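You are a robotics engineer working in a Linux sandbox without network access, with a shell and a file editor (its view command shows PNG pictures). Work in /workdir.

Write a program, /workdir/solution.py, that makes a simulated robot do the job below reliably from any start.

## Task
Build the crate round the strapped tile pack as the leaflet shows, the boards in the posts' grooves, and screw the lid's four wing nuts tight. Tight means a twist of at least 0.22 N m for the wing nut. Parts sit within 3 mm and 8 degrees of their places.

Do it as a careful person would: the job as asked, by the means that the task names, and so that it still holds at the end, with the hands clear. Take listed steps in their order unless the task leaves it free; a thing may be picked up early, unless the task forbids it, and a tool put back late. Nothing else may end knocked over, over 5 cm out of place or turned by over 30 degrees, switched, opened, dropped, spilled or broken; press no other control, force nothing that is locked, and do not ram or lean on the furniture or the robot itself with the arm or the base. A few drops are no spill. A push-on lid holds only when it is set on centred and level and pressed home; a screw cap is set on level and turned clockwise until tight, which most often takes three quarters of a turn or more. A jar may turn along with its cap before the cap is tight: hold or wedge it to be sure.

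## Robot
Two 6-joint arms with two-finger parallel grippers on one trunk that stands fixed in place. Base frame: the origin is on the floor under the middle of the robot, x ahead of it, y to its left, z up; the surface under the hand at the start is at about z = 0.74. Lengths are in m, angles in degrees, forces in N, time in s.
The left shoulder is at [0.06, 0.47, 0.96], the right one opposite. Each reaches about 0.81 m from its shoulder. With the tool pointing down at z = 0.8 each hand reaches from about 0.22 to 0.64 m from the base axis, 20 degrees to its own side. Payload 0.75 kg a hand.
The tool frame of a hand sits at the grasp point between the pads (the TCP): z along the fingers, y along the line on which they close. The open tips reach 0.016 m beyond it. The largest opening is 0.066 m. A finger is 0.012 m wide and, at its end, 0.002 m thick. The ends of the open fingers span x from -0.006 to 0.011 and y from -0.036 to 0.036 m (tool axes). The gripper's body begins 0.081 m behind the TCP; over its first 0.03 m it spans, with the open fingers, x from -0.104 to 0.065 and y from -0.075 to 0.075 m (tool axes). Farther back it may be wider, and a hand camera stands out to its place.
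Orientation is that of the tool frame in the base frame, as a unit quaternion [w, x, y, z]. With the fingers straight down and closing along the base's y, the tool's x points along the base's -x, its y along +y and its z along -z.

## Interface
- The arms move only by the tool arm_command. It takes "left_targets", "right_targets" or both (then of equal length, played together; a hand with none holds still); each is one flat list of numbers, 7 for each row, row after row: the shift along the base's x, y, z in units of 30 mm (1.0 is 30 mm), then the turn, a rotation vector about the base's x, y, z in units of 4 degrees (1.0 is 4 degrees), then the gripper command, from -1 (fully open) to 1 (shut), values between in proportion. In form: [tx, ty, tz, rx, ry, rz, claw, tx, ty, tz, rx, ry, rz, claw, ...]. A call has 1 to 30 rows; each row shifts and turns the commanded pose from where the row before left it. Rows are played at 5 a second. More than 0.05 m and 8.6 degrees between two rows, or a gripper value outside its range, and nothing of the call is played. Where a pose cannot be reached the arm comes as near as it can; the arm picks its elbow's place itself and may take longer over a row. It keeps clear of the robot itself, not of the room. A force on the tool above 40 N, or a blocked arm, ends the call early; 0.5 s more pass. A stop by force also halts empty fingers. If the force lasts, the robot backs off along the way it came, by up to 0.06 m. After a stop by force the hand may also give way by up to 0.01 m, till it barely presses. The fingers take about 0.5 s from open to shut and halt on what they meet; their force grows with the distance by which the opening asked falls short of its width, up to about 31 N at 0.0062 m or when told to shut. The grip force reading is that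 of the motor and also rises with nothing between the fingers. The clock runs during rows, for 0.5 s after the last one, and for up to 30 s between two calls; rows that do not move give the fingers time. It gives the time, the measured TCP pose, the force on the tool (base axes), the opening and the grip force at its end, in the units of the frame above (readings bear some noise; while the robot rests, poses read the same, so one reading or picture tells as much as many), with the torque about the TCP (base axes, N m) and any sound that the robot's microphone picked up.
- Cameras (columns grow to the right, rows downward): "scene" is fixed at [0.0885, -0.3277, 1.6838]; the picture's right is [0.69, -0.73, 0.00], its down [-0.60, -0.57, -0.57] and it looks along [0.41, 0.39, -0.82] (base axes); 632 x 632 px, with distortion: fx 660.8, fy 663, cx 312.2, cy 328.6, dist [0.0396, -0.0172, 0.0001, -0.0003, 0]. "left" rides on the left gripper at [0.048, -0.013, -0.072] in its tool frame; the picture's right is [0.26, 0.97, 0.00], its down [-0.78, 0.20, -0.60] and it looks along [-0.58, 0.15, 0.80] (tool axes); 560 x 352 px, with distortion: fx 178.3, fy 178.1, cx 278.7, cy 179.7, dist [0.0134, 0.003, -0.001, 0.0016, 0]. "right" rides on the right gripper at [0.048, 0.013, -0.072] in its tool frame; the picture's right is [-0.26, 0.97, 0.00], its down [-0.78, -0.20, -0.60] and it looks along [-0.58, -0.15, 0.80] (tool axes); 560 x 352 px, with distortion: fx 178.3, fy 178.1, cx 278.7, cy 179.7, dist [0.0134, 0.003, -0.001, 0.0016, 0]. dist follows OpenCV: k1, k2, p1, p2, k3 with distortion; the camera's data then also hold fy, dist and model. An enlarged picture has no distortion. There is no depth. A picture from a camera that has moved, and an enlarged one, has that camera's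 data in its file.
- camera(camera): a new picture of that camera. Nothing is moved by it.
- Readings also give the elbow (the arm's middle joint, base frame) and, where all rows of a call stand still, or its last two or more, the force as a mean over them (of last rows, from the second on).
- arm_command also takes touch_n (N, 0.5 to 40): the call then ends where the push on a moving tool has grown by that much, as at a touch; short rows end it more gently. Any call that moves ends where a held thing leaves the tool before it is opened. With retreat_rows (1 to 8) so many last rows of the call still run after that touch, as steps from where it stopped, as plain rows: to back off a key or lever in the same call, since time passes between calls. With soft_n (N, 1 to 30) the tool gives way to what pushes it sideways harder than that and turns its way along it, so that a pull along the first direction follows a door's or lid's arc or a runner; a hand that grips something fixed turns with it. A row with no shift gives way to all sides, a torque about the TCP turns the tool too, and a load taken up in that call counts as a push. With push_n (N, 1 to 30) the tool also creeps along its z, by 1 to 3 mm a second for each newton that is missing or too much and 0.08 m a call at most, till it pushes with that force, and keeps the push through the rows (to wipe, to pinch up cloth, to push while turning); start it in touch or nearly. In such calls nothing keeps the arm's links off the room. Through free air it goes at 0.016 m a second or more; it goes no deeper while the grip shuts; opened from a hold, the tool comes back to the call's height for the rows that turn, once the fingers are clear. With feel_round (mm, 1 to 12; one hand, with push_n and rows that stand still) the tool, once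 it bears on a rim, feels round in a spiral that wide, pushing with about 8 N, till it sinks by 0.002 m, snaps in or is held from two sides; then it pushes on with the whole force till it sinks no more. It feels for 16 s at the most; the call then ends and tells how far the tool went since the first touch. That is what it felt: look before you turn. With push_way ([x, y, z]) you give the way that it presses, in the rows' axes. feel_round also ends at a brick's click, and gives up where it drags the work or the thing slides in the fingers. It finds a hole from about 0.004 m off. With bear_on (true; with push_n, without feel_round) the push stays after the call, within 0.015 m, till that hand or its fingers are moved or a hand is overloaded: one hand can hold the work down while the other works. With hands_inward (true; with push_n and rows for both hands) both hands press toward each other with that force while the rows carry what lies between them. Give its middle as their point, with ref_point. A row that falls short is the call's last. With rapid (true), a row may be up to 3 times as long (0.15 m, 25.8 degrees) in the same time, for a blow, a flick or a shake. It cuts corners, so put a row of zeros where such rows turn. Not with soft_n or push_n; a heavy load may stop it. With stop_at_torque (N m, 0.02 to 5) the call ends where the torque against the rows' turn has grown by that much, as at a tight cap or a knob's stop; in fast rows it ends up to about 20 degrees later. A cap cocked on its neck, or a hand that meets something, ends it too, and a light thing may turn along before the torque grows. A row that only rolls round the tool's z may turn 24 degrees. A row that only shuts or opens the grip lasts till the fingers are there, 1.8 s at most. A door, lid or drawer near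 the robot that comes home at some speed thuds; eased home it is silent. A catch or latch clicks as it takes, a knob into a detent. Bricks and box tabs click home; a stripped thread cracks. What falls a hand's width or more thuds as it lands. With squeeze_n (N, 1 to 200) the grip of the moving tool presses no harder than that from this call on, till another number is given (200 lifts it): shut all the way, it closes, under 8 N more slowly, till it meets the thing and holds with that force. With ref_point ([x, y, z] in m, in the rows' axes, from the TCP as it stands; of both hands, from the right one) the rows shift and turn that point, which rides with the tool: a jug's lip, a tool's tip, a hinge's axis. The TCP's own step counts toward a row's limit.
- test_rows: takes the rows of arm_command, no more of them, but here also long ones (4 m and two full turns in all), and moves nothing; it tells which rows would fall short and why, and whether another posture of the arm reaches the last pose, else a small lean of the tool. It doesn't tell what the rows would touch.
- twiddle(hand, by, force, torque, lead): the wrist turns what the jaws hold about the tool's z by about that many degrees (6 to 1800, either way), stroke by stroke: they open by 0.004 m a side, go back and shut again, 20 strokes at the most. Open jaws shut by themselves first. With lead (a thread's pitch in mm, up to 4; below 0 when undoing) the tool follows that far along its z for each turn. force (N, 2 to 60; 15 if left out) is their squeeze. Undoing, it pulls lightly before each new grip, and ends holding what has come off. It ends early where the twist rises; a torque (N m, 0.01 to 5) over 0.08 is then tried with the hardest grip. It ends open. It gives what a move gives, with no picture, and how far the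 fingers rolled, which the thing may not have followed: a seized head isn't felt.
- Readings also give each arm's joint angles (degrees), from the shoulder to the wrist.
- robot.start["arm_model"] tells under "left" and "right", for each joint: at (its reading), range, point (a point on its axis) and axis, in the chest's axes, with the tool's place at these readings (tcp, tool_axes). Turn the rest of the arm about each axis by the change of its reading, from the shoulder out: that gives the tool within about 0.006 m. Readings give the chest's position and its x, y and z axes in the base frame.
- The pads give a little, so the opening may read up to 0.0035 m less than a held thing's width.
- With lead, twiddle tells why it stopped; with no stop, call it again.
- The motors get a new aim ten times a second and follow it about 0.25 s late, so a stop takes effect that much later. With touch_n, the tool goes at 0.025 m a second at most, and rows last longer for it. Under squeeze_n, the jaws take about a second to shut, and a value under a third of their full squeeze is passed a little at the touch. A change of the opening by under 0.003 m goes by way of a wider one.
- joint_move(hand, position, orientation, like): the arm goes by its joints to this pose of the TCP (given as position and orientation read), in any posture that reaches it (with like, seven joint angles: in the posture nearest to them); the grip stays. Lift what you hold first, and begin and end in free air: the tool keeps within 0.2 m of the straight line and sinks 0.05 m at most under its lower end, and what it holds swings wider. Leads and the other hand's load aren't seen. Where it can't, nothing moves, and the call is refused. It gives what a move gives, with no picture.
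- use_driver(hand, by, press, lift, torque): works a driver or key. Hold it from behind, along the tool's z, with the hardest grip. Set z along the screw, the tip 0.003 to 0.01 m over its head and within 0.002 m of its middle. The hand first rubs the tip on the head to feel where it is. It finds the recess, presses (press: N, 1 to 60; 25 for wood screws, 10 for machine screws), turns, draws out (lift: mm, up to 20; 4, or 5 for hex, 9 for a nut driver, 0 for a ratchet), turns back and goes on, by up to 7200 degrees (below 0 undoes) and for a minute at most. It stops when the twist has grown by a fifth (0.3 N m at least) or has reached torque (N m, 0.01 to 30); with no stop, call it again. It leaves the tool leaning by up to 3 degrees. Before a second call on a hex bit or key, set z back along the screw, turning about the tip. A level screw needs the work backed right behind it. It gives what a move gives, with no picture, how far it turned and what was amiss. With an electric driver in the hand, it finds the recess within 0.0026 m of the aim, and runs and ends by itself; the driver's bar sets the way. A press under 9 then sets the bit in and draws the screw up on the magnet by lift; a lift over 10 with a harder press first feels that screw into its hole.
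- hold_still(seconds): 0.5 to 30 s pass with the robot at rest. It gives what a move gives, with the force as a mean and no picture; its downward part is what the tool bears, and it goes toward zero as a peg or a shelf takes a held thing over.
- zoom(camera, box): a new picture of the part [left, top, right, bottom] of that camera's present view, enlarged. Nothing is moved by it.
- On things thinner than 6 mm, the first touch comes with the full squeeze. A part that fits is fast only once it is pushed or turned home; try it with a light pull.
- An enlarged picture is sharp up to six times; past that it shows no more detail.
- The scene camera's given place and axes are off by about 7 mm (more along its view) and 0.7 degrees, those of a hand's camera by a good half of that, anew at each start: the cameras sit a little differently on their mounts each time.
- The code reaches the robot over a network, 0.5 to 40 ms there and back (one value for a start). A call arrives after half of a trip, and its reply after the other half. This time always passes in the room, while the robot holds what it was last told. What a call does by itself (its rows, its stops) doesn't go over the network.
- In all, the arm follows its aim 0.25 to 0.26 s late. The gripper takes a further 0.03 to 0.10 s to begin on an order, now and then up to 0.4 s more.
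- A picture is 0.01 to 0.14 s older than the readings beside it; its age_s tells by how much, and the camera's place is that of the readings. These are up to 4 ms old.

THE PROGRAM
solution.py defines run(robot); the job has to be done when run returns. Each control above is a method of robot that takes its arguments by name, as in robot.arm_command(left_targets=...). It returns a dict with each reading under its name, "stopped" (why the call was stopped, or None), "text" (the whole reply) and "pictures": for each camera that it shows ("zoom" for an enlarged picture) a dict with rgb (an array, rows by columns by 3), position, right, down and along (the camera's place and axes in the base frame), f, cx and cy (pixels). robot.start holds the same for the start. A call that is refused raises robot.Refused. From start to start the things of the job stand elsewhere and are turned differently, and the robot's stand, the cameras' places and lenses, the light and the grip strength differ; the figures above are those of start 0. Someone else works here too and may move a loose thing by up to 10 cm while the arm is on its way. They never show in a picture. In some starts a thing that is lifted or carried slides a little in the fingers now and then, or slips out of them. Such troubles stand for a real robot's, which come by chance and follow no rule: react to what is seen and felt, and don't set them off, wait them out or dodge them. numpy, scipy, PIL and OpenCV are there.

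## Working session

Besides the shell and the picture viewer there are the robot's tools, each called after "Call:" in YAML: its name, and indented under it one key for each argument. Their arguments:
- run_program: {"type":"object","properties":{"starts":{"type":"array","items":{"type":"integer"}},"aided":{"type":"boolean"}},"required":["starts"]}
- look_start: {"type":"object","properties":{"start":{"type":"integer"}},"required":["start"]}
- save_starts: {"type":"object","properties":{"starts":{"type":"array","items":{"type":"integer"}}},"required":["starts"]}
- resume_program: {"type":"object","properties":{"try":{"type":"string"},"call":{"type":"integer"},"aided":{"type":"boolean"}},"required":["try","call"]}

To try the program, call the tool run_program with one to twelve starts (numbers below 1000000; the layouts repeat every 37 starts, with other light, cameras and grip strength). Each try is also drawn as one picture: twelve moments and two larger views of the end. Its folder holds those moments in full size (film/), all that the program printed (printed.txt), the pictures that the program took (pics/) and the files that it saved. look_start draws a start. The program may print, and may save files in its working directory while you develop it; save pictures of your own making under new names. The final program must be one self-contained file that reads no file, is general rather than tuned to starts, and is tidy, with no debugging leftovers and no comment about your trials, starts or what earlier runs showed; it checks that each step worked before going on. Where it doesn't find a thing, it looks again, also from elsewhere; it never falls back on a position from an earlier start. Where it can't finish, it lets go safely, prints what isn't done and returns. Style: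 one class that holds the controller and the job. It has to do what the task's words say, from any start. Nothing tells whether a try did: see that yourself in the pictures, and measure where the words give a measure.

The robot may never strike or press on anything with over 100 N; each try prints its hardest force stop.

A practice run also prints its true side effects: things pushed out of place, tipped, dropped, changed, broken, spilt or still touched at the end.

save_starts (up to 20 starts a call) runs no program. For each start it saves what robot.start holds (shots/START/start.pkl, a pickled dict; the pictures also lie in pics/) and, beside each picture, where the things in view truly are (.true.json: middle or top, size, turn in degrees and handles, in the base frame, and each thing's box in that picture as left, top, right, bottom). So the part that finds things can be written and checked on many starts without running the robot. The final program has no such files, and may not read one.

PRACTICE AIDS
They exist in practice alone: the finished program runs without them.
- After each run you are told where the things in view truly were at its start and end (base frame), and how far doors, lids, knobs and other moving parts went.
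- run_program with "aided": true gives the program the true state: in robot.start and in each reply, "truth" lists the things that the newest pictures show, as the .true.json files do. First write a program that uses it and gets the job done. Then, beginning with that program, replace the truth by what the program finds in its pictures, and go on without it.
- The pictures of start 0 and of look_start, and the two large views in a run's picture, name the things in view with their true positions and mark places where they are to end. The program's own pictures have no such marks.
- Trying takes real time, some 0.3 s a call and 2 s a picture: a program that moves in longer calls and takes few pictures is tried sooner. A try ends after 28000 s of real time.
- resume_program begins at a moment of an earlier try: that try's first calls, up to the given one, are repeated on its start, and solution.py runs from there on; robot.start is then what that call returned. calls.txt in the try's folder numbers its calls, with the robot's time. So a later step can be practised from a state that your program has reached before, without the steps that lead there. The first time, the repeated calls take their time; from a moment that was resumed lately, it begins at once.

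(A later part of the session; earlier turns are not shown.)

Call:
resume_program:
  try: "034_start26"
  call: 191

```text
start 26: the program ran to its end; ended at 354 s after 74 calls; force stops 13, the hardest at 40 N; side effects: cr pack is still touched; picture: runs/040_start26/film.png
truly, at the start (base frame, m): crate base middle [0.507, -0.04, 0.815], turned 26.0 degrees; strapped tile pack middle [0.588, 0.297, 0.79], turned -21.0 degrees; grooved post middle [0.285, 0.246, 0.792], turned -133.0 degrees; grooved post middle [0.268, -0.008, 0.792], turned 109.0 degrees; grooved post middle [0.34, 0.031, 0.792], turned -127.0 degrees; grooved post middle [0.345, 0.319, 0.792], turned 154.0 degrees; long side board middle [0.407, 0.161, 0.774], turned -91.0 degrees; long side board middle [0.447, 0.16, 0.774], turned -91.0 degrees; long side board middle [0.487, 0.16, 0.774], turned -91.0 degrees; long side board middle [0.527, 0.159, 0.774], turned -91.0 degrees; short side board middle [0.367, -0.316, 0.774], turned 34.0 degrees; short side board middle [0.344, -0.283, 0.774], turned 34.0 degrees; short side board middle [0.322, -0.25, 0.774], turned 34.0 degrees; short side board middle [0.3, -0.216, 0.774], turned 34.0 degrees; crate lid middle [0.522, -0.268, 0.756], turned -88.0 degrees; wing nut middle [0.446, -0.469, 0.75], turned 113.0 degrees
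truly, at the end (base frame, m): crate base middle [0.295, -0.029, 0.815], turned 90.0 degrees; strapped tile pack middle [0.601, 0.466, 0.924], turned 0.0 degrees; grooved post middle [0.285, 0.246, 0.792], turned -133.0 degrees; grooved post middle [0.462, 0.447, 0.792], turned -150.0 degrees; grooved post middle [0.461, 0.322, 0.792], turned -91.0 degrees; grooved post middle [0.345, 0.319, 0.792], turned 154.0 degrees; long side board middle [0.407, 0.161, 0.774], turned -91.0 degrees; long side board middle [0.447, 0.16, 0.774], turned -91.0 degrees; long side board middle [0.487, 0.16, 0.774], turned -91.0 degrees; long side board middle [0.527, 0.159, 0.774], turned -91.0 degrees; short side board middle [0.367, -0.316, 0.774], turned 34.0 degrees; short side board middle [0.344, -0.283, 0.774], turned 34.0 degrees; short side board middle [0.322, -0.25, 0.774], turned 34.0 degrees; short side board middle [0.3, -0.216, 0.774], turned 34.0 degrees; crate lid middle [0.522, -0.268, 0.756], turned -88.0 degrees; wing nut middle [0.295, -0.387, 0.75], turned -16.0 degrees
42 ['out ok q2 43 z 0.98 F [-31.1   0.6  -9. ]', 'plain ok q2 62 z 0.98 F [27.6  0.7  4.4]']
42 ['out ok q2 43 z 0.98 F [-20.5  -1.7  -3.8]', 'ordered ok q2 63 z 0.98 F [5.4 1.3 7.4]']
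42 ['out ok q2 43 z 0.98 F [-30.8   0.1  -8.9]', 'rapid ok q2 62 z 0.98 F [27.3  1.2  4.8]']
42 ['out ok q2 43 z 0.98 F [-30.7   0.   -9.2]', 'jm ok q2 61 z 0.97 F [27.1  0.5  4.1]']
36 ['out ok q2 37 z 0.98 F [-33.6   1.   -9.8]', 'plain ok q2 62 z 0.98 F [28.   0.9  5.4]']
36 ['out ok q2 36 z 0.98 F [-33.8  -0.4 -10. ]', 'ordered ok q2 62 z 0.98 F [ 3.6 -1.   6.9]']
36 ['out ok q2 38 z 0.98 F [-33.    0.7  -9.1]', 'rapid ok q2 62 z 0.98 F [26.7  0.1  4.9]']
36 ['out ok q2 37 z 0.98 F [-33.7   0.   -9.2]', 'jm ok q2 62 z 0.97 F [27.3  0.5  4.2]']
31 ['out ok q2 31 z 0.98 F [-33.8  -0.8 -10.1]', 'plain ok q2 62 z 0.98 F [27.5  0.2  5.4]']
31 ['out ok q2 33 z 0.98 F [-34.1  -0.4 -10.2]', 'ordered ok q2 62 z 0.98 F [5.5 0.8 7.2]']
31 ['out ok q2 32 z 0.98 F [-34.2  -0.2  -9.6]', 'rapid ok q2 63 z 0.98 F [26.5  0.2  5.3]']
31 ['out ok q2 33 z 0.98 F [-33.9   0.6  -9.2]', 'jm ok q2 62 z 0.97 F [27.7  0.4  4.4]']
loaded None q2 62 z 0.97 F [29.9  0.2 -3.7]
42 ['out ok q2 43 z 0.97 F [-35.1   0.  -15.1]', 'plain STOP q2 47 z 0.96 F [-32.9  -0.6 -13.7]']
42 ['out ok q2 43 z 0.97 F [-34.6  -0.6 -14.6]', 'ordered STOP q2 41 z 0.98 F [11.9  0.1  1.3]']
42 ['out ok q2 42 z 0.98 F [27.5  0.2  1.7]', 'rapid ok q2 62 z 0.97 F [31.6  0.3 -2.1]']
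42 ['out ok q2 43 z 0.97 F [-34.  -1. -15.]', 'jm STOP q2 52 z 0.94 F [-27.4  -0.3  -9.7]']
36 ['out ok q2 38 z 0.97 F [-35.9   0.  -15.3]', 'plain STOP q2 38 z 0.97 F [-8.8 -0.5 -5.1]']
36 ['out ok q2 36 z 0.98 F [-16.8  -0.1 -15.4]', 'ordered STOP q2 35 z 0.99 F [-12.8   0.9  -6.5]']
36 ['out ok q2 37 z 0.98 F [16.6  0.2  2.6]', 'rapid STOP q2 42 z 0.96 F [-22.9  -0.7  -9.5]']
36 ['out ok q2 37 z 0.97 F [-35.9  -0.6 -15.5]', 'jm STOP q2 37 z 0.97 F [-7.9  0.5 -4.7]']
31 ['out STOP q2 32 z 0.97 F [ 1.3 -0.4 -2.1]', 'plain STOP q2 37 z 0.95 F [-28.6  -1.2 -12.6]']
31 ['out ok q2 33 z 0.97 F [38.1  1.   0.4]', 'ordered STOP q2 33 z 0.97 F [-4.8  0.3 -4.2]']
31 ['out ok q2 31 z 0.98 F [-15.5   0.1 -15.4]', 'rapid STOP q2 36 z 0.96 F [-27.8  -0.7 -12.3]']
31 ['out ok q2 32 z 0.97 F [-10.   -0.4 -14.9]', 'jm STOP q2 38 z 0.97 F [-32.4  -0.5 -13.3]']
```

```bash
cd /workdir/runs; grep "down\|PLAN" 034_start14/log.txt | cut -c1-60 | awk '{printf "%s%s", ($3=="PLAN"?"\n":" "), substr($0, index($0,$3))}' | cut -c1-200; echo; awk '$1>=152 && $1<=250' 034_start14/log.txt | cut -c1-150 | head -50
```

```text
PLAN pack left tilt 0 [ 0.  0. 28.] from [566.3 536 down [-0.3  0.8  1.5]
PLAN post left tilt 0 [-75. -55.  28.] from [324.7  down [-0.1  0.1 -0.4] down [ 0.4 -0.3 -0.6] down [0.6 0.3 2. ]
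PLAN post left tilt 0 [ 75. -55.  28.] from [384.7  down [-0.3  0.3  2.1] down [-0.6  0.7  1. ] down [-0.6 -0.5  2. ]
PLAN post left tilt 0 [-75.  55.  28.] from [437.8  down [-1.1 -0.1 -0.6] down [0.3 0.1 0.1] down [-0.8 -0.1  2.2]
PLAN post left tilt 0 [75. 55. 28.] from [425.5 685 down [-0.1 -0.6  1.4] down [ 0.2 -0.1  2.3] down [-1.1  1.1  4. ]
PLAN short board left tilt 10 [75.  0. 28.] from [3 down [-0.8 -0.5  1.7] down [-0.7  0.2  1.7]
PLAN short board left tilt 20 [-75.   0.  28.] from down [-0.4 -0.4  0.5] down [0.5 0.5 1.3]
PLAN long board left tilt 0 [ 0. 55. 28.] from [491 down [-0.3  0.5 -1.1] down [-0.6  0.6  1.1] down [-0.9  0.8  1.4]
PLAN long board left tilt 0 [  0. -55.  28.] from [ down [-0.3  0.  -0.7] down [-0.2  0.3  0.8] down [0.  1.5 1.4]
PLAN short board right tilt 20 [75.  0. 80.] from [ down [-0.4 -0.1  0.5] down [ 0.  -0.1  1.7]
PLAN short board left tilt 0 [-75.   0.  80.] from  down [-0.8 -0.2  0.2] down [-0.9  0.4  1.1]
PLAN long board left tilt 0 [ 0. 55. 80.] from [525 down [-0.8  1.1 -0.1] down [-0.3  0.7  1.2]
PLAN long board left tilt 0 [  0. -55.  80.] from [ down [-0.8  0.2 -0. ] down [-1.1  0.9  1.5]
PLAN lid right tilt 30 [  0.   0. 132.] from [ 521
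PLAN lid right tilt 30 [  0.   0. 132.] from [ 548
PLAN lid right tilt 30 [  0.   0. 132.] from [ 54
PLAN lid right tilt 30 [  0.   0. 132.] from [ 54

152 197s measure [ 0.2  0.2 -0.4][ 0.2 -0.2  0.1] 0.66/2304 | [ 1.9  0.3 -0.9][-0.  -0.8 -0. ] 0.57/648 cam [-1.9 -0.1  0. ][-0.   0.1 -0.1]
152 197s align [[3.3 1.4 7. ] [3.3 1.8 7.5]]
153 199s   over [[ 2.1 -1.5  2.4] [ 2.4 -1.5  2.1]] [-0.3 -0.2 -0.2]
154 201s   over [[-0.   0.2 -0.3] [-0.2  0.2 -0.4]] [-0.3 -0.1  0.1]
158 201s measure [-0.1  0.2 -0.1][-0.4 -0.1 -0.1] 0.69/2243 | [ 1.2 -0.7 -0.3][-0.  -0.7  0.2] 0.60/636 cam [-2.3  0.7  0.3][ 0.2 -0.   0.2]
158 201s align [[ 0.9 -0.9  3.4] [ 0.9 -0.5  4.8]]
159 203s   over [[-0.7 -0.3  0.1] [-0.9 -0.3  0.1]] [-0.1 -0.   0.1]
160 205s   over [[-0.5  0.4  0.1] [-0.7  0.4  0.3]] [-0.   0.1  0.1]
161 207s   over [[-1.  -0.5  0.3] [-1.2 -0.5  0. ]] [ 0.2 -0.2  0.1]
162 208s   over [[-0.2  1.1  0.2] [-0.3  1.1 -0. ]] [ 0.1 -0.1  0. ]
163 210s   over [[ 0.9 -1.   0.8] [ 0.9 -1.   0.5]] [-0.  -0.2  0. ]
164 212s   over [[-1.9 -0.3 -0.6] [-1.6 -0.3 -0.3]] [ 0.   0.2 -0.2]
165 213s   over [[1.5 0.1 0.4] [1.6 0.1 0.6]] [-0.2  0.1 -0.1]
166 215s   over [[-1.8  0.1 -2. ] [-1.7  0.1 -1.9]] [ 0.1  0.1 -0. ]
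167 217s   over [[-0.9 -0.7  0.1] [-0.8 -0.7  0.4]] [ 0.   0.2 -0.1]
168 219s   over [[0.5 0.5 0.2] [0.5 0.5 0.2]] [-0.1 -0.  -0. ]
172 219s measure [ 0.2 -0.   0. ][0.3 0.  0. ] 0.67/2219 | [-0.8  0.   0.2][-0.1  0.5  0.1] 0.52/646 cam [-2.   0.1 -0. ][ 0.  -0.  -0.1]
172 219s align [[-1.1  1.1  4.5] [-1.2  0.9  3.6]]
173 221s   over [[1.6 0.9 0. ] [1.6 0.9 0.2]] [-0.   0.1 -0. ]
174 222s   over [[-1.3  0.1 -0.7] [-1.7  0.1 -0.9]] [ 0.1 -0.1  0.2]
175 224s   over [[-0.9 -1.6 -0.4] [-1.2 -1.6 -0.4]] [ 0.1 -0.   0.2]
176 226s   over [[ 0.1 -1.7  0.5] [ 0.2 -1.7  0.5]] [ 0.1  0.  -0.1]
177 228s   over [[-0.7  0.2 -1.2] [-0.6  0.2 -1.2]] [ 0.1 -0.  -0. ]
178 229s   over [[0.5 1.3 0.4] [0.6 1.3 0.4]] [ 0.  0. -0.]
179 231s   over [[-0.8  1.1  0.3] [-0.6  1.1  0.4]] [-0.1  0.  -0.1]
180 233s   over [[ 0.3 -1.1  0.8] [-0.1 -1.1  0.6]] [-0.2 -0.1  0.3]
181 234s   over [[ 0.3 -1.  -0.9] [-0.  -1.  -1.1]] [ 0.  -0.1  0.2]
182 236s   over [[-0.7  0.2  0. ] [-0.2  0.2 -0.1]] [ 0.  -0.1 -0.3]
186 236s measure [-0.1 -0.1 -0.1][-0.4 -0.1 -0.1] 0.69/2185 | [ 0.7 -0.6 -0.2][-0.  -0.4  0.2] 0.62/618 cam [-2.5  0.9  0.5][ 0.2 -0.   0.2]
186 236s align [[ 0.4 -1.4  3.5] [ 0.4 -0.6  4.4]]
187 238s   over [[ 0.7 -0.7  1.1] [ 0.8 -0.7  1.1]] [-0.   0.  -0.1]
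188 240s   over [[-1.7  1.3 -1.4] [-1.6  1.3 -1. ]] [-0.1  0.2 -0.1]
189 242s   over [[ 1.5 -0.3  1.5] [ 1.1 -0.3  1.4]] [ 0.1 -0.   0.2]
190 244s   over [[-0.8  0.9 -2.4] [-1.3  0.9 -2.3]] [0.1 0.  0.3]
191 245s   over [[-0.1 -0.8 -0.6] [ 0.2 -0.8 -0.2]] [-0.   0.2 -0.2]
192 247s   over [[-0.5  1.5 -0.4] [-0.2  1.5 -0.4]] [-0.   0.  -0.2]
193 249s   over [[ 1.7 -1.3  1.2] [ 1.8 -1.3  0.9]] [-0.2 -0.2 -0.1]
194 250s   over [[ 0.5 -1.1 -1.3] [ 0.4 -1.1 -1.3]] [-0. -0.  0.]
195 252s   over [[-1.8 -0.  -0.8] [-2.1 -0.  -0.6]] [0.  0.1 0.1]
196 254s   over [[-0.7  0.4  0.2] [-0.8  0.4  0.2]] [ 0.1 -0.   0. ]
200 254s measure [-0.   0.1 -0.1][ 0.1  0.  -0. ] 0.68/2192 | [ 0.1 -0.7 -0. ][-0.1 -0.   0.2] 0.60/616 cam [-2.1  0.4  0.4][ 0.2 -0.1  0.2]
200 254s align [[-0.4 -0.8  3.9] [-0.4 -0.8  3.9]]
201 256s   over [[-1.7  0.5  0. ] [-2.1  0.5 -0. ]] [-0.  -0.   0.2]
202 258s   over [[ 2.2 -0.8  1.1] [ 2.8 -0.8  0.8]] [-0.1 -0.2 -0.3]
203 260s   over [[-0.2  0.2  0.6] [-0.4  0.2  0.8]] [0.1 0.1 0.1]
207 260s measure [ 0.4 -0.1  0.1][-0.  -0.1  0. ] 0.67/2191 | [-0.4 -0.8  0.1][-0.2  0.2  0. ] 0.59/622 cam [-2.2  0.7  0.2][ 0.2 -0.1  0.2]
207 260s align [[-0.2 -0.2  3.6] [-0.2 -0.7  3.2]]
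212 262s measure [-0.1  0.2  0.2][-0.  0.  0.] 0.65/2136 | [-1.1 -0.5  0. ][-0.   0.7 -0. ] 0.62/710 cam [-2.3  1.1  0.3][ 0.2 -0.   0.1]
212 262s align [[-1.1 -0.  -0.2] [-1.1 -0.7 -1.9]]
213 264s   over [[ 0.5 -0.5 -1. ] [ 0.9 -0.5 -0.7]] [ 0.1  0.2 -0.2]
```

```bash
cd /workdir; wc -l src/*.py; cat src/a_geometry.py src/b_shapes.py
```

```text
  174 src/a_geometry.py
  161 src/b_shapes.py
  317 src/c_vision.py
  156 src/d_room.py
  230 src/e_control.py
  187 src/f_look.py
  267 src/g_handle.py
  195 src/h_job.py
 1687 total
"""Builds the tile crate with two soft arms, guided by the hand cameras."""
import functools
import itertools
from types import SimpleNamespace as Record

import cv2
import numpy as np
from scipy.sparse import coo_matrix, csgraph

MM = 0.001
DEG = np.pi / 180
UP = np.array([0.0, 0.0, 1.0])
TABLE = 0.74
HANDS = ("left", "right")
WORK_AREA = np.array([[0.15, -0.7], [0.88, 0.78]])

SHOULDER = {"left": np.array([0.06, 0.47, 0.96]), "right": np.array([0.06, -0.47, 0.96])}
JOINT_SIGNS = {"left": np.array([-1, 1, 1, -1, 1, -1]), "right": np.ones(6)}
UPPER_ARM, FOREARM, HAND_LENGTH, ARM_BEND = 0.30585, 0.3, 0.1997, np.arctan2(0.05955, 0.3)
JOINT_LOW = np.array([-150, -95, 28, -120, 15, -166]) * DEG
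JOINT_HIGH = np.array([150, 66, 165, 120, 120, 166]) * DEG


# ---------------------------------------------------------------- poses and arm kinematics

def rotation(vector):
    return cv2.Rodrigues(np.asarray(vector, float))[0]


def rotation_vector(R):
    """Rotation vector of R, exact also for very small turns."""
    v = np.array([R[2, 1] - R[1, 2], R[0, 2] - R[2, 0], R[1, 0] - R[0, 1]]) / 2
    return v if np.linalg.norm(v) < 1e-3 and np.trace(R) > 0 else cv2.Rodrigues(R)[0].ravel()


def turn_y(a):
    c, s = np.cos(a), np.sin(a)
    return np.array([[c, 0, s], [0, 1, 0], [-s, 0, c]])


def turn_z(a):
    c, s = np.cos(a), np.sin(a)
    return np.array([[c, -s, 0], [s, c, 0], [0, 0, 1]])


def pose(place=(0, 0, 0), R=None):
    T = np.eye(4)
    T[:3, 3] = place
    if R is not None:
        T[:3, :3] = R
    return T


def inverse(T):
    return pose(-T[:3, :3].T @ T[:3, 3], T[:3, :3].T)


def apply(T, points):
    return np.asarray(points) @ T[:3, :3].T + T[:3, 3]


def raised(T, height):
    return pose(UP * height) @ T


def on_table(x, y, yaw):
    return pose([x, y, TABLE], turn_z(yaw))


def yaw_of(T):
    return np.arctan2(T[1, 0], T[0, 0])


def levelled(T, foot=0.0):
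    """The pose set upright, that high above the table."""
    return raised(on_table(*T[:2, 3], yaw_of(T)), foot)


def wrapped(angle, period=2 * np.pi):
    return (angle + period / 2) % period - period / 2


def unit(v):
    return v / np.linalg.norm(v)


def small_pose(x):
    return pose(x[:3], rotation(x[3:]))


def pose_change(T):
    return np.r_[T[:3, 3], rotation_vector(T[:3, :3])]


def between(A, B, share):
    turn = rotation_vector(B[:3, :3] @ A[:3, :3].T)
    return pose(A[:3, 3] + (B[:3, 3] - A[:3, 3]) * share, rotation(turn * share) @ A[:3, :3])


def apart(A, B):
    """Distance and angle between two poses."""
    x = pose_change(inverse(A) @ B)
    return np.linalg.norm(x[:3]), np.linalg.norm(x[3:])


def pointing(place, heading, tilt):
    """Tool pose whose fingers point down, leaning by tilt toward the heading."""
    return pose(place, turn_z(heading) @ turn_y(np.pi - tilt))


def arm_chain(stand, q):
    """Tool pose, elbow, wrist and the six joint axes of the arm whose shoulder has the pose stand."""
    waist = stand[:3, :3] @ turn_z(q[0])
    elbow = stand[:3, 3] + (waist @ turn_y(q[1] + ARM_BEND))[:, 2] * UPPER_ARM
    forearm = waist @ turn_y(q[1] + q[2])
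    wrist = elbow + forearm[:, 2] * FOREARM
    rolled = forearm @ turn_z(q[3])
    R = rolled @ turn_y(q[4]) @ turn_z(q[5])
    axes = np.array([waist[:, 2], waist[:, 1], waist[:, 1], forearm[:, 2], rolled[:, 1], R[:, 2]])
    return pose(wrist + R[:, 2] * HAND_LENGTH, R), elbow, wrist, axes


def tool_at(stand, q):
    return arm_chain(stand, q)[0]


def joints_for(stand, T):
    """Elbow-up joint angles for the tool pose T; the arm is stretched toward a pose that is too far."""
    T = inverse(stand) @ T
    wrist = T[:3, 3] - HAND_LENGTH * T[:3, 2]
    d = min(max(np.linalg.norm(wrist), 0.02), UPPER_ARM + FOREARM - 1e-6)
    lean = np.arctan2(np.hypot(wrist[0], wrist[1]), wrist[2])
    waist = np.arctan2(wrist[1], wrist[0])
    shoulder = lean - np.arccos((UPPER_ARM ** 2 + d * d - FOREARM ** 2) / (2 * UPPER_ARM * d)) - ARM_BEND
    pitch = lean + np.arccos((FOREARM ** 2 + d * d - UPPER_ARM ** 2) / (2 * FOREARM * d))
    M = (turn_z(waist) @ turn_y(pitch)).T @ T[:3, :3]
    return np.array([waist, shoulder, pitch - shoulder, np.arctan2(M[1, 2], M[0, 2]),
                     np.arctan2(np.hypot(M[0, 2], M[1, 2]), M[2, 2]), np.arctan2(M[2, 1], -M[2, 0])])


def within_reach(q):
    return bool(((q > JOINT_LOW) & (q < JOINT_HIGH)).all())


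def sag_and_play(q):
    """How far each joint hangs behind its aim by weight, and how far friction lets it stop to either side of that."""
    T, elbow, wrist, _ = arm_chain(pose(), q)
    at_elbow, at_wrist, at_tool = np.array([elbow, wrist, T[:3, 3]]) @ turn_z(q[0])[:, 0]
    sag = [0, -2.5 * at_wrist - 0.6 * (at_tool - at_wrist), -1.3 * (at_wrist - at_elbow) - 0.5 * (at_tool - at_wrist), 0, 0, 0]
    return np.array(sag) * DEG, np.array([0.14, 0.6 + abs(at_wrist), 0.4, 0.14, 0.28, 0.13]) * DEG


def reading_pose(reply, hand):
    w, *v = reply[hand + "_orientation"]
    return pose(reply[hand + "_position"], rotation(unit(np.array(v)) * 2 * np.arctan2(np.linalg.norm(v), w)))


def reading_joints(reply, hand):
    """Joint angles that agree best with both the angles and the tool pose of a reply."""
    q = np.delete(reply[hand + "_joint angles"], 2) * DEG * JOINT_SIGNS[hand]
    (T, elbow, wrist, axes), read = arm_chain(pose(SHOULDER[hand]), q), reading_pose(reply, hand)
    levers = T[:3, 3] - np.array([SHOULDER[hand]] * 2 + [elbow] + [wrist] * 3)
    slopes = np.vstack([10 * np.cross(axes, levers).T, axes.T, np.eye(6)])
    errors = np.r_[10 * (read - T)[:3, 3], rotation_vector(read[:3, :3] @ T[:3, :3].T), np.zeros(6)]
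    return q + np.linalg.lstsq(slopes, errors, rcond=None)[0]


def claw_for(gap):
    return float(np.clip(1 - 2 * gap / 0.066, -1, 1))


def picture_pose(picture):
    u, _, vt = np.linalg.svd(np.array([picture["right"], picture["down"], picture["along"]]).T)
    return pose(picture["position"], u @ vt)


# ---------------------------------------------------------------- shapes of the parts (given in mm)

def rectangle(x0, x1, y0, y1):
    return [(x0, y0), (x1, y0), (x1, y1), (x0, y1)]


def prism(corners, z0, z1):
    """Edges of an upright prism."""
    sides = list(zip(corners, corners[1:] + corners[:1]))
    return [(*a, z, *b, z) for a, b in sides for z in (z0, z1)] + [(*a, z0, *a, z1) for a in corners]


def circle(x, y, z, radius, count=16):
    """A level circle as short tangents."""
    angles = np.arange(count) * 2 * np.pi / count
    return [(x + radius * c + 0.1 * s, y + radius * s - 0.1 * c, z, x + radius * c - 0.1 * s, y + radius * s + 0.1 * c, z)
            for c, s in zip(np.cos(angles), np.sin(angles))]


def solid(x0, x1, y0, y1, z0, z1):
    return min(x0, x1), min(y0, y1), min(z0, z1), max(x0, x1), max(y0, y1), max(z0, z1)


def box_corners(low, high):
    return np.array(list(itertools.product(*zip(low, high))))


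def measured(points, tangents, solids, rods):
    low, high = solids[:, :3].min(0), solids[:, 3:].max(0)
    return Record(points=points, tangents=tangents, solids=solids, rods=rods, low=low, high=high,
                  centre=(low + high) / 2, radius=np.linalg.norm(high - low) / 2, corners=box_corners(low, high))


def make_shape(edges, solids, spacing, rods=()):
    """Points along the edges with their directions, the solid boxes, and upright cylinders (x, y, z0, z1, r)."""
    edges = np.array(edges, float) * MM
    span = edges[:, 3:] - edges[:, :3]
    length = np.linalg.norm(span, axis=1)
    counts = np.maximum(1, np.round(length / (spacing * MM))).astype(int)
    index = np.repeat(np.arange(len(edges)), counts)
    share = np.concatenate([(np.arange(n) + 0.5) / n for n in counts])
    return measured(edges[index, :3] + span[index] * share[:, None], (span / length[:, None])[index],
                    np.array(solids, float) * MM, np.array(rods, float).reshape(-1, 5) * MM)


def joined(things):
    """One shape from things that stand square to each other; the first one gives the rods."""
    boxes = [apply(thing.T, thing.shape.solids.reshape(-1, 2, 3)) for thing in things]
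    return measured(np.vstack([apply(thing.T, thing.shape.points) for thing in things]),
                    np.vstack([thing.shape.tangents @ thing.T[:3, :3].T for thing in things]),
                    np.vstack([np.c_[box.min(1), box.max(1)] for box in boxes]), things[0].shape.rods)


def base_shape():
    edges = (prism(rectangle(-100, 100, -80, 80), 16.5, 27.9) + prism(rectangle(-58.5, 58.5, -21, 21), 28, 43.8)
             + prism(rectangle(-50.7, 50.7, -13.1, 13.1), 28, 43.8))
    solids, rods = [solid(-100, 100, -80, 80, 16.5, 27.9)], []
    for a in (-1, 1):
        edges += prism(rectangle(a * 59.6, a * 92.3, -79.8, 79.8), 0, 16.5)
        solids += [solid(a * 59.6, a * 92.3, -79.8, 79.8, 0, 16.5), solid(-58.5, 58.5, a * 13.1, a * 21, 27, 43.8),
                   solid(a * 50.7, a * 58.5, -21, 21, 27, 43.8)]
        for b in (-1, 1):
            x, y = 75 * a, 55 * b
            bracket = [(-8, 15.7), (15.7, 15.7), (15.7, -8), (18.4, -8), (18.4, 18.4), (-8, 18.4)]
            edges += prism([(x + a * u, y + b * v) for u, v in bracket], 28, 35.5) + circle(x, y, 151, 3, 8)
            solids += [solid(x - 2.6, x + 2.6, y - 2.6, y + 2.6, 28, 150.9),
                       solid(x - 8 * a, x + 18.4 * a, y + 15.7 * b, y + 18.4 * b, 27, 35.5),
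                       solid(x + 15.7 * a, x + 18.4 * a, y - 8 * b, y + 18.4 * b, 27, 35.5)]
            rods.append((x, y, 28, 149, 3.7))
    return make_shape(edges, solids, 3, rods)


def post_shape():
    """The grooves are in the +x and +y faces."""
    corners = [(-15, -15), (15, -15), (15, -4.6), (8, -4.6), (8, 4.6), (15, 4.6),
               (15, 15), (4.6, 15), (4.6, 8), (-4.6, 8), (-4.6, 15), (-15, 15)]
    edges = prism(corners, 0, 104) + circle(0, 0, 104, 4.5) + circle(0, 0, 0, 4.5)
    return make_shape(edges, [solid(-15, 8, -15, 8, 0, 104), solid(-15, 15, -15, -4.6, 0, 104),
                              solid(-15, -4.6, -15, 15, 0, 104), solid(4.6, 15, 4.6, 15, 0, 104)], 2.5)


def notches_shape():
    """The edges on a post's top that tell its four sides apart."""
    ends = [(15, -4.6, 8, -4.6), (8, -4.6, 8, 4.6), (8, 4.6, 15, 4.6), (-15, -4.6, -15, 4.6)]
    edges = [edge for x0, y0, x1, y1 in ends for edge in ((x0, y0, 104, x1, y1, 104), (y0, x0, 104, y1, x1, 104))]
    return make_shape(edges, [solid(-15, 15, -15, 15, 102, 104)], 1)


def board_shape(length, chamfer=1.2):
    low, high = np.array([-length / 2, -4, 0]), np.array([length / 2, 4, 52])
    edges, solids = [], []
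    for inset in chamfer * (1 - np.eye(3)):
        corners = box_corners(low + inset, high - inset)
        edges += [(*a, *b) for a, b in itertools.combinations(corners, 2) if (a != b).sum() == 1 and inset[a != b] > 0]
        solids.append((*corners[0], *corners[-1]))
    return make_shape(edges, solids, 2.5)


def rack_shape():
    """The stretch of a rack that holds one board."""
    solids = [solid(-30, 30, -20, 20, 0, 8), solid(-30, 30, -10.6, -4.6, 0, 22), solid(-30, 30, 4.6, 10.6, 0, 22)]
    return make_shape(prism(rectangle(-30, 30, -20, 20), 0, 8), solids, 4)


def pack_shape():
    edges = prism(rectangle(-49.3, 49.3, -11.7, 11.7), 0, 99.7)
    for x in (-30, -22, 22, 30):
        edges += [(x, -12, 100, x, 12, 100), (x, -12, 0, x, -12, 100), (x, 12, 0, x, 12, 100)]
    return make_shape(edges, [solid(-49.3, 49.3, -11.7, 11.7, 0, 99.7)], 3)


def lid_shape():
    edges = prism(rectangle(-94.8, 94.8, -74.8, 74.8), 0.2, 7.9) + prism(rectangle(-34.5, 34.5, -10.8, 10.8), 8, 31.7)
    for x, y in itertools.product((-75, 75), (-55, 55)):
        edges += circle(x, y, 8, 4.9)
    return make_shape(edges, [solid(-94.8, 94.8, -74.8, 74.8, 0.2, 7.9), solid(-34.5, 34.5, -10.8, 10.8, 7, 31.7)], 3)


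def nut_shape():
    """The wings stand out along x."""
    edges, solids = circle(0, 0, 8.5, 4.25, 20) + circle(0, 0, 8.5, 8.9, 28), [solid(-6.3, 6.3, -6.3, 6.3, 0, 8.4)]
    wing = [(6.3, 8.5), (12.5, 19.7), (17, 19.7), (19, 16), (19, 10)]
    for a in (-1, 1):
        edges += [(a * x0, y, z0, a * x1, y, z1) for (x0, z0), (x1, z1) in zip(wing, wing[1:]) for y in (-2.1, 2.1)]
        edges += [(a * 19, -2.1, 16, a * 19, 2.1, 16)]
        solids += [solid(a * 6.4, a * 12.5, -2.1, 2.1, 3, 9.5), solid(a * 12.5, a * 17, -2.1, 2.1, 7, 19.7),
                   solid(a * 10, a * 19, -2.1, 2.1, 9, 15), solid(-3, 3, 0, a * 8.3, 0, 8.4)]
    return make_shape(edges, solids, 1.2)


def leaflet_shape():
    def on_face(y, up):
        return up * 0.52, y, up * 0.854

    edges = [(*on_face(-y, up), *on_face(y, up)) for y, up in ((211, 1), (203, 96), (203, 184), (203, 271), (211, 301))]
    edges += [(*on_face(y, 0), *on_face(y, 301)) for y in (-211, 211)]
    return make_shape(edges, [solid(up * 0.52 + 2, 313 - up * 0.52, -210, 210, 0, up * 0.854) for up in range(10, 299, 16)], 8)


def plate_shape():
    """The robot's own plate, which carries the arms, in the base frame."""
    return make_shape([(180, -600, 835, 180, 600, 835)], [solid(0, 181, -600, 600, 760, 836)], 100)


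@functools.lru_cache(maxsize=None)
def gripper_shape(opening):
    """The gripper in the tool's axes, with the fingers that many mm apart."""
    profile = [(16, -3, 8, 2), (8, -6, 9, 6), (0, -9, 10, 10), (-10, -14, 12.5, 15), (-20, -19, 15, 20),
               (-30, -24, 18, 25), (-42, -31, 27, 28), (-56, -31, 27, 28), (-73, -25, 19, 28)]
    levels = np.r_[np.arange(16, -32, -4), -37, -44, -56, -73]
    x0, x1, thick = (np.interp(-levels, [-row[0] for row in profile], [row[k] for row in profile]) for k in (1, 2, 3))
    solids = [solid(x0[k], x1[k], side * opening / 2, side * (opening / 2 + thick[k]), levels[k], levels[k - 1])
              for k in range(1, len(levels)) for side in (-1, 1)]
    edges = [edge for box in solids for edge in prism(rectangle(box[0], box[3], box[1], box[4]), box[2], box[5])[1:8:2]]
    body = [solid(-26, 18, -75, 75, -100, -73), solid(15, 66, -25, 25, -95, -73), solid(-43, 20, -32, 32, -230, -100),
            solid(-116, -40, -28, 28, -140, -97)]
    for x0, y0, z0, x1, y1, z1 in body:
        edges += prism(rectangle(x0, x1, y0, y1), z0, z1) + [(x, y0, z1, x, y1, z1) for x in np.arange(x0 + 11, x1, 11)]
    return make_shape(edges, solids + body, 7)
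```

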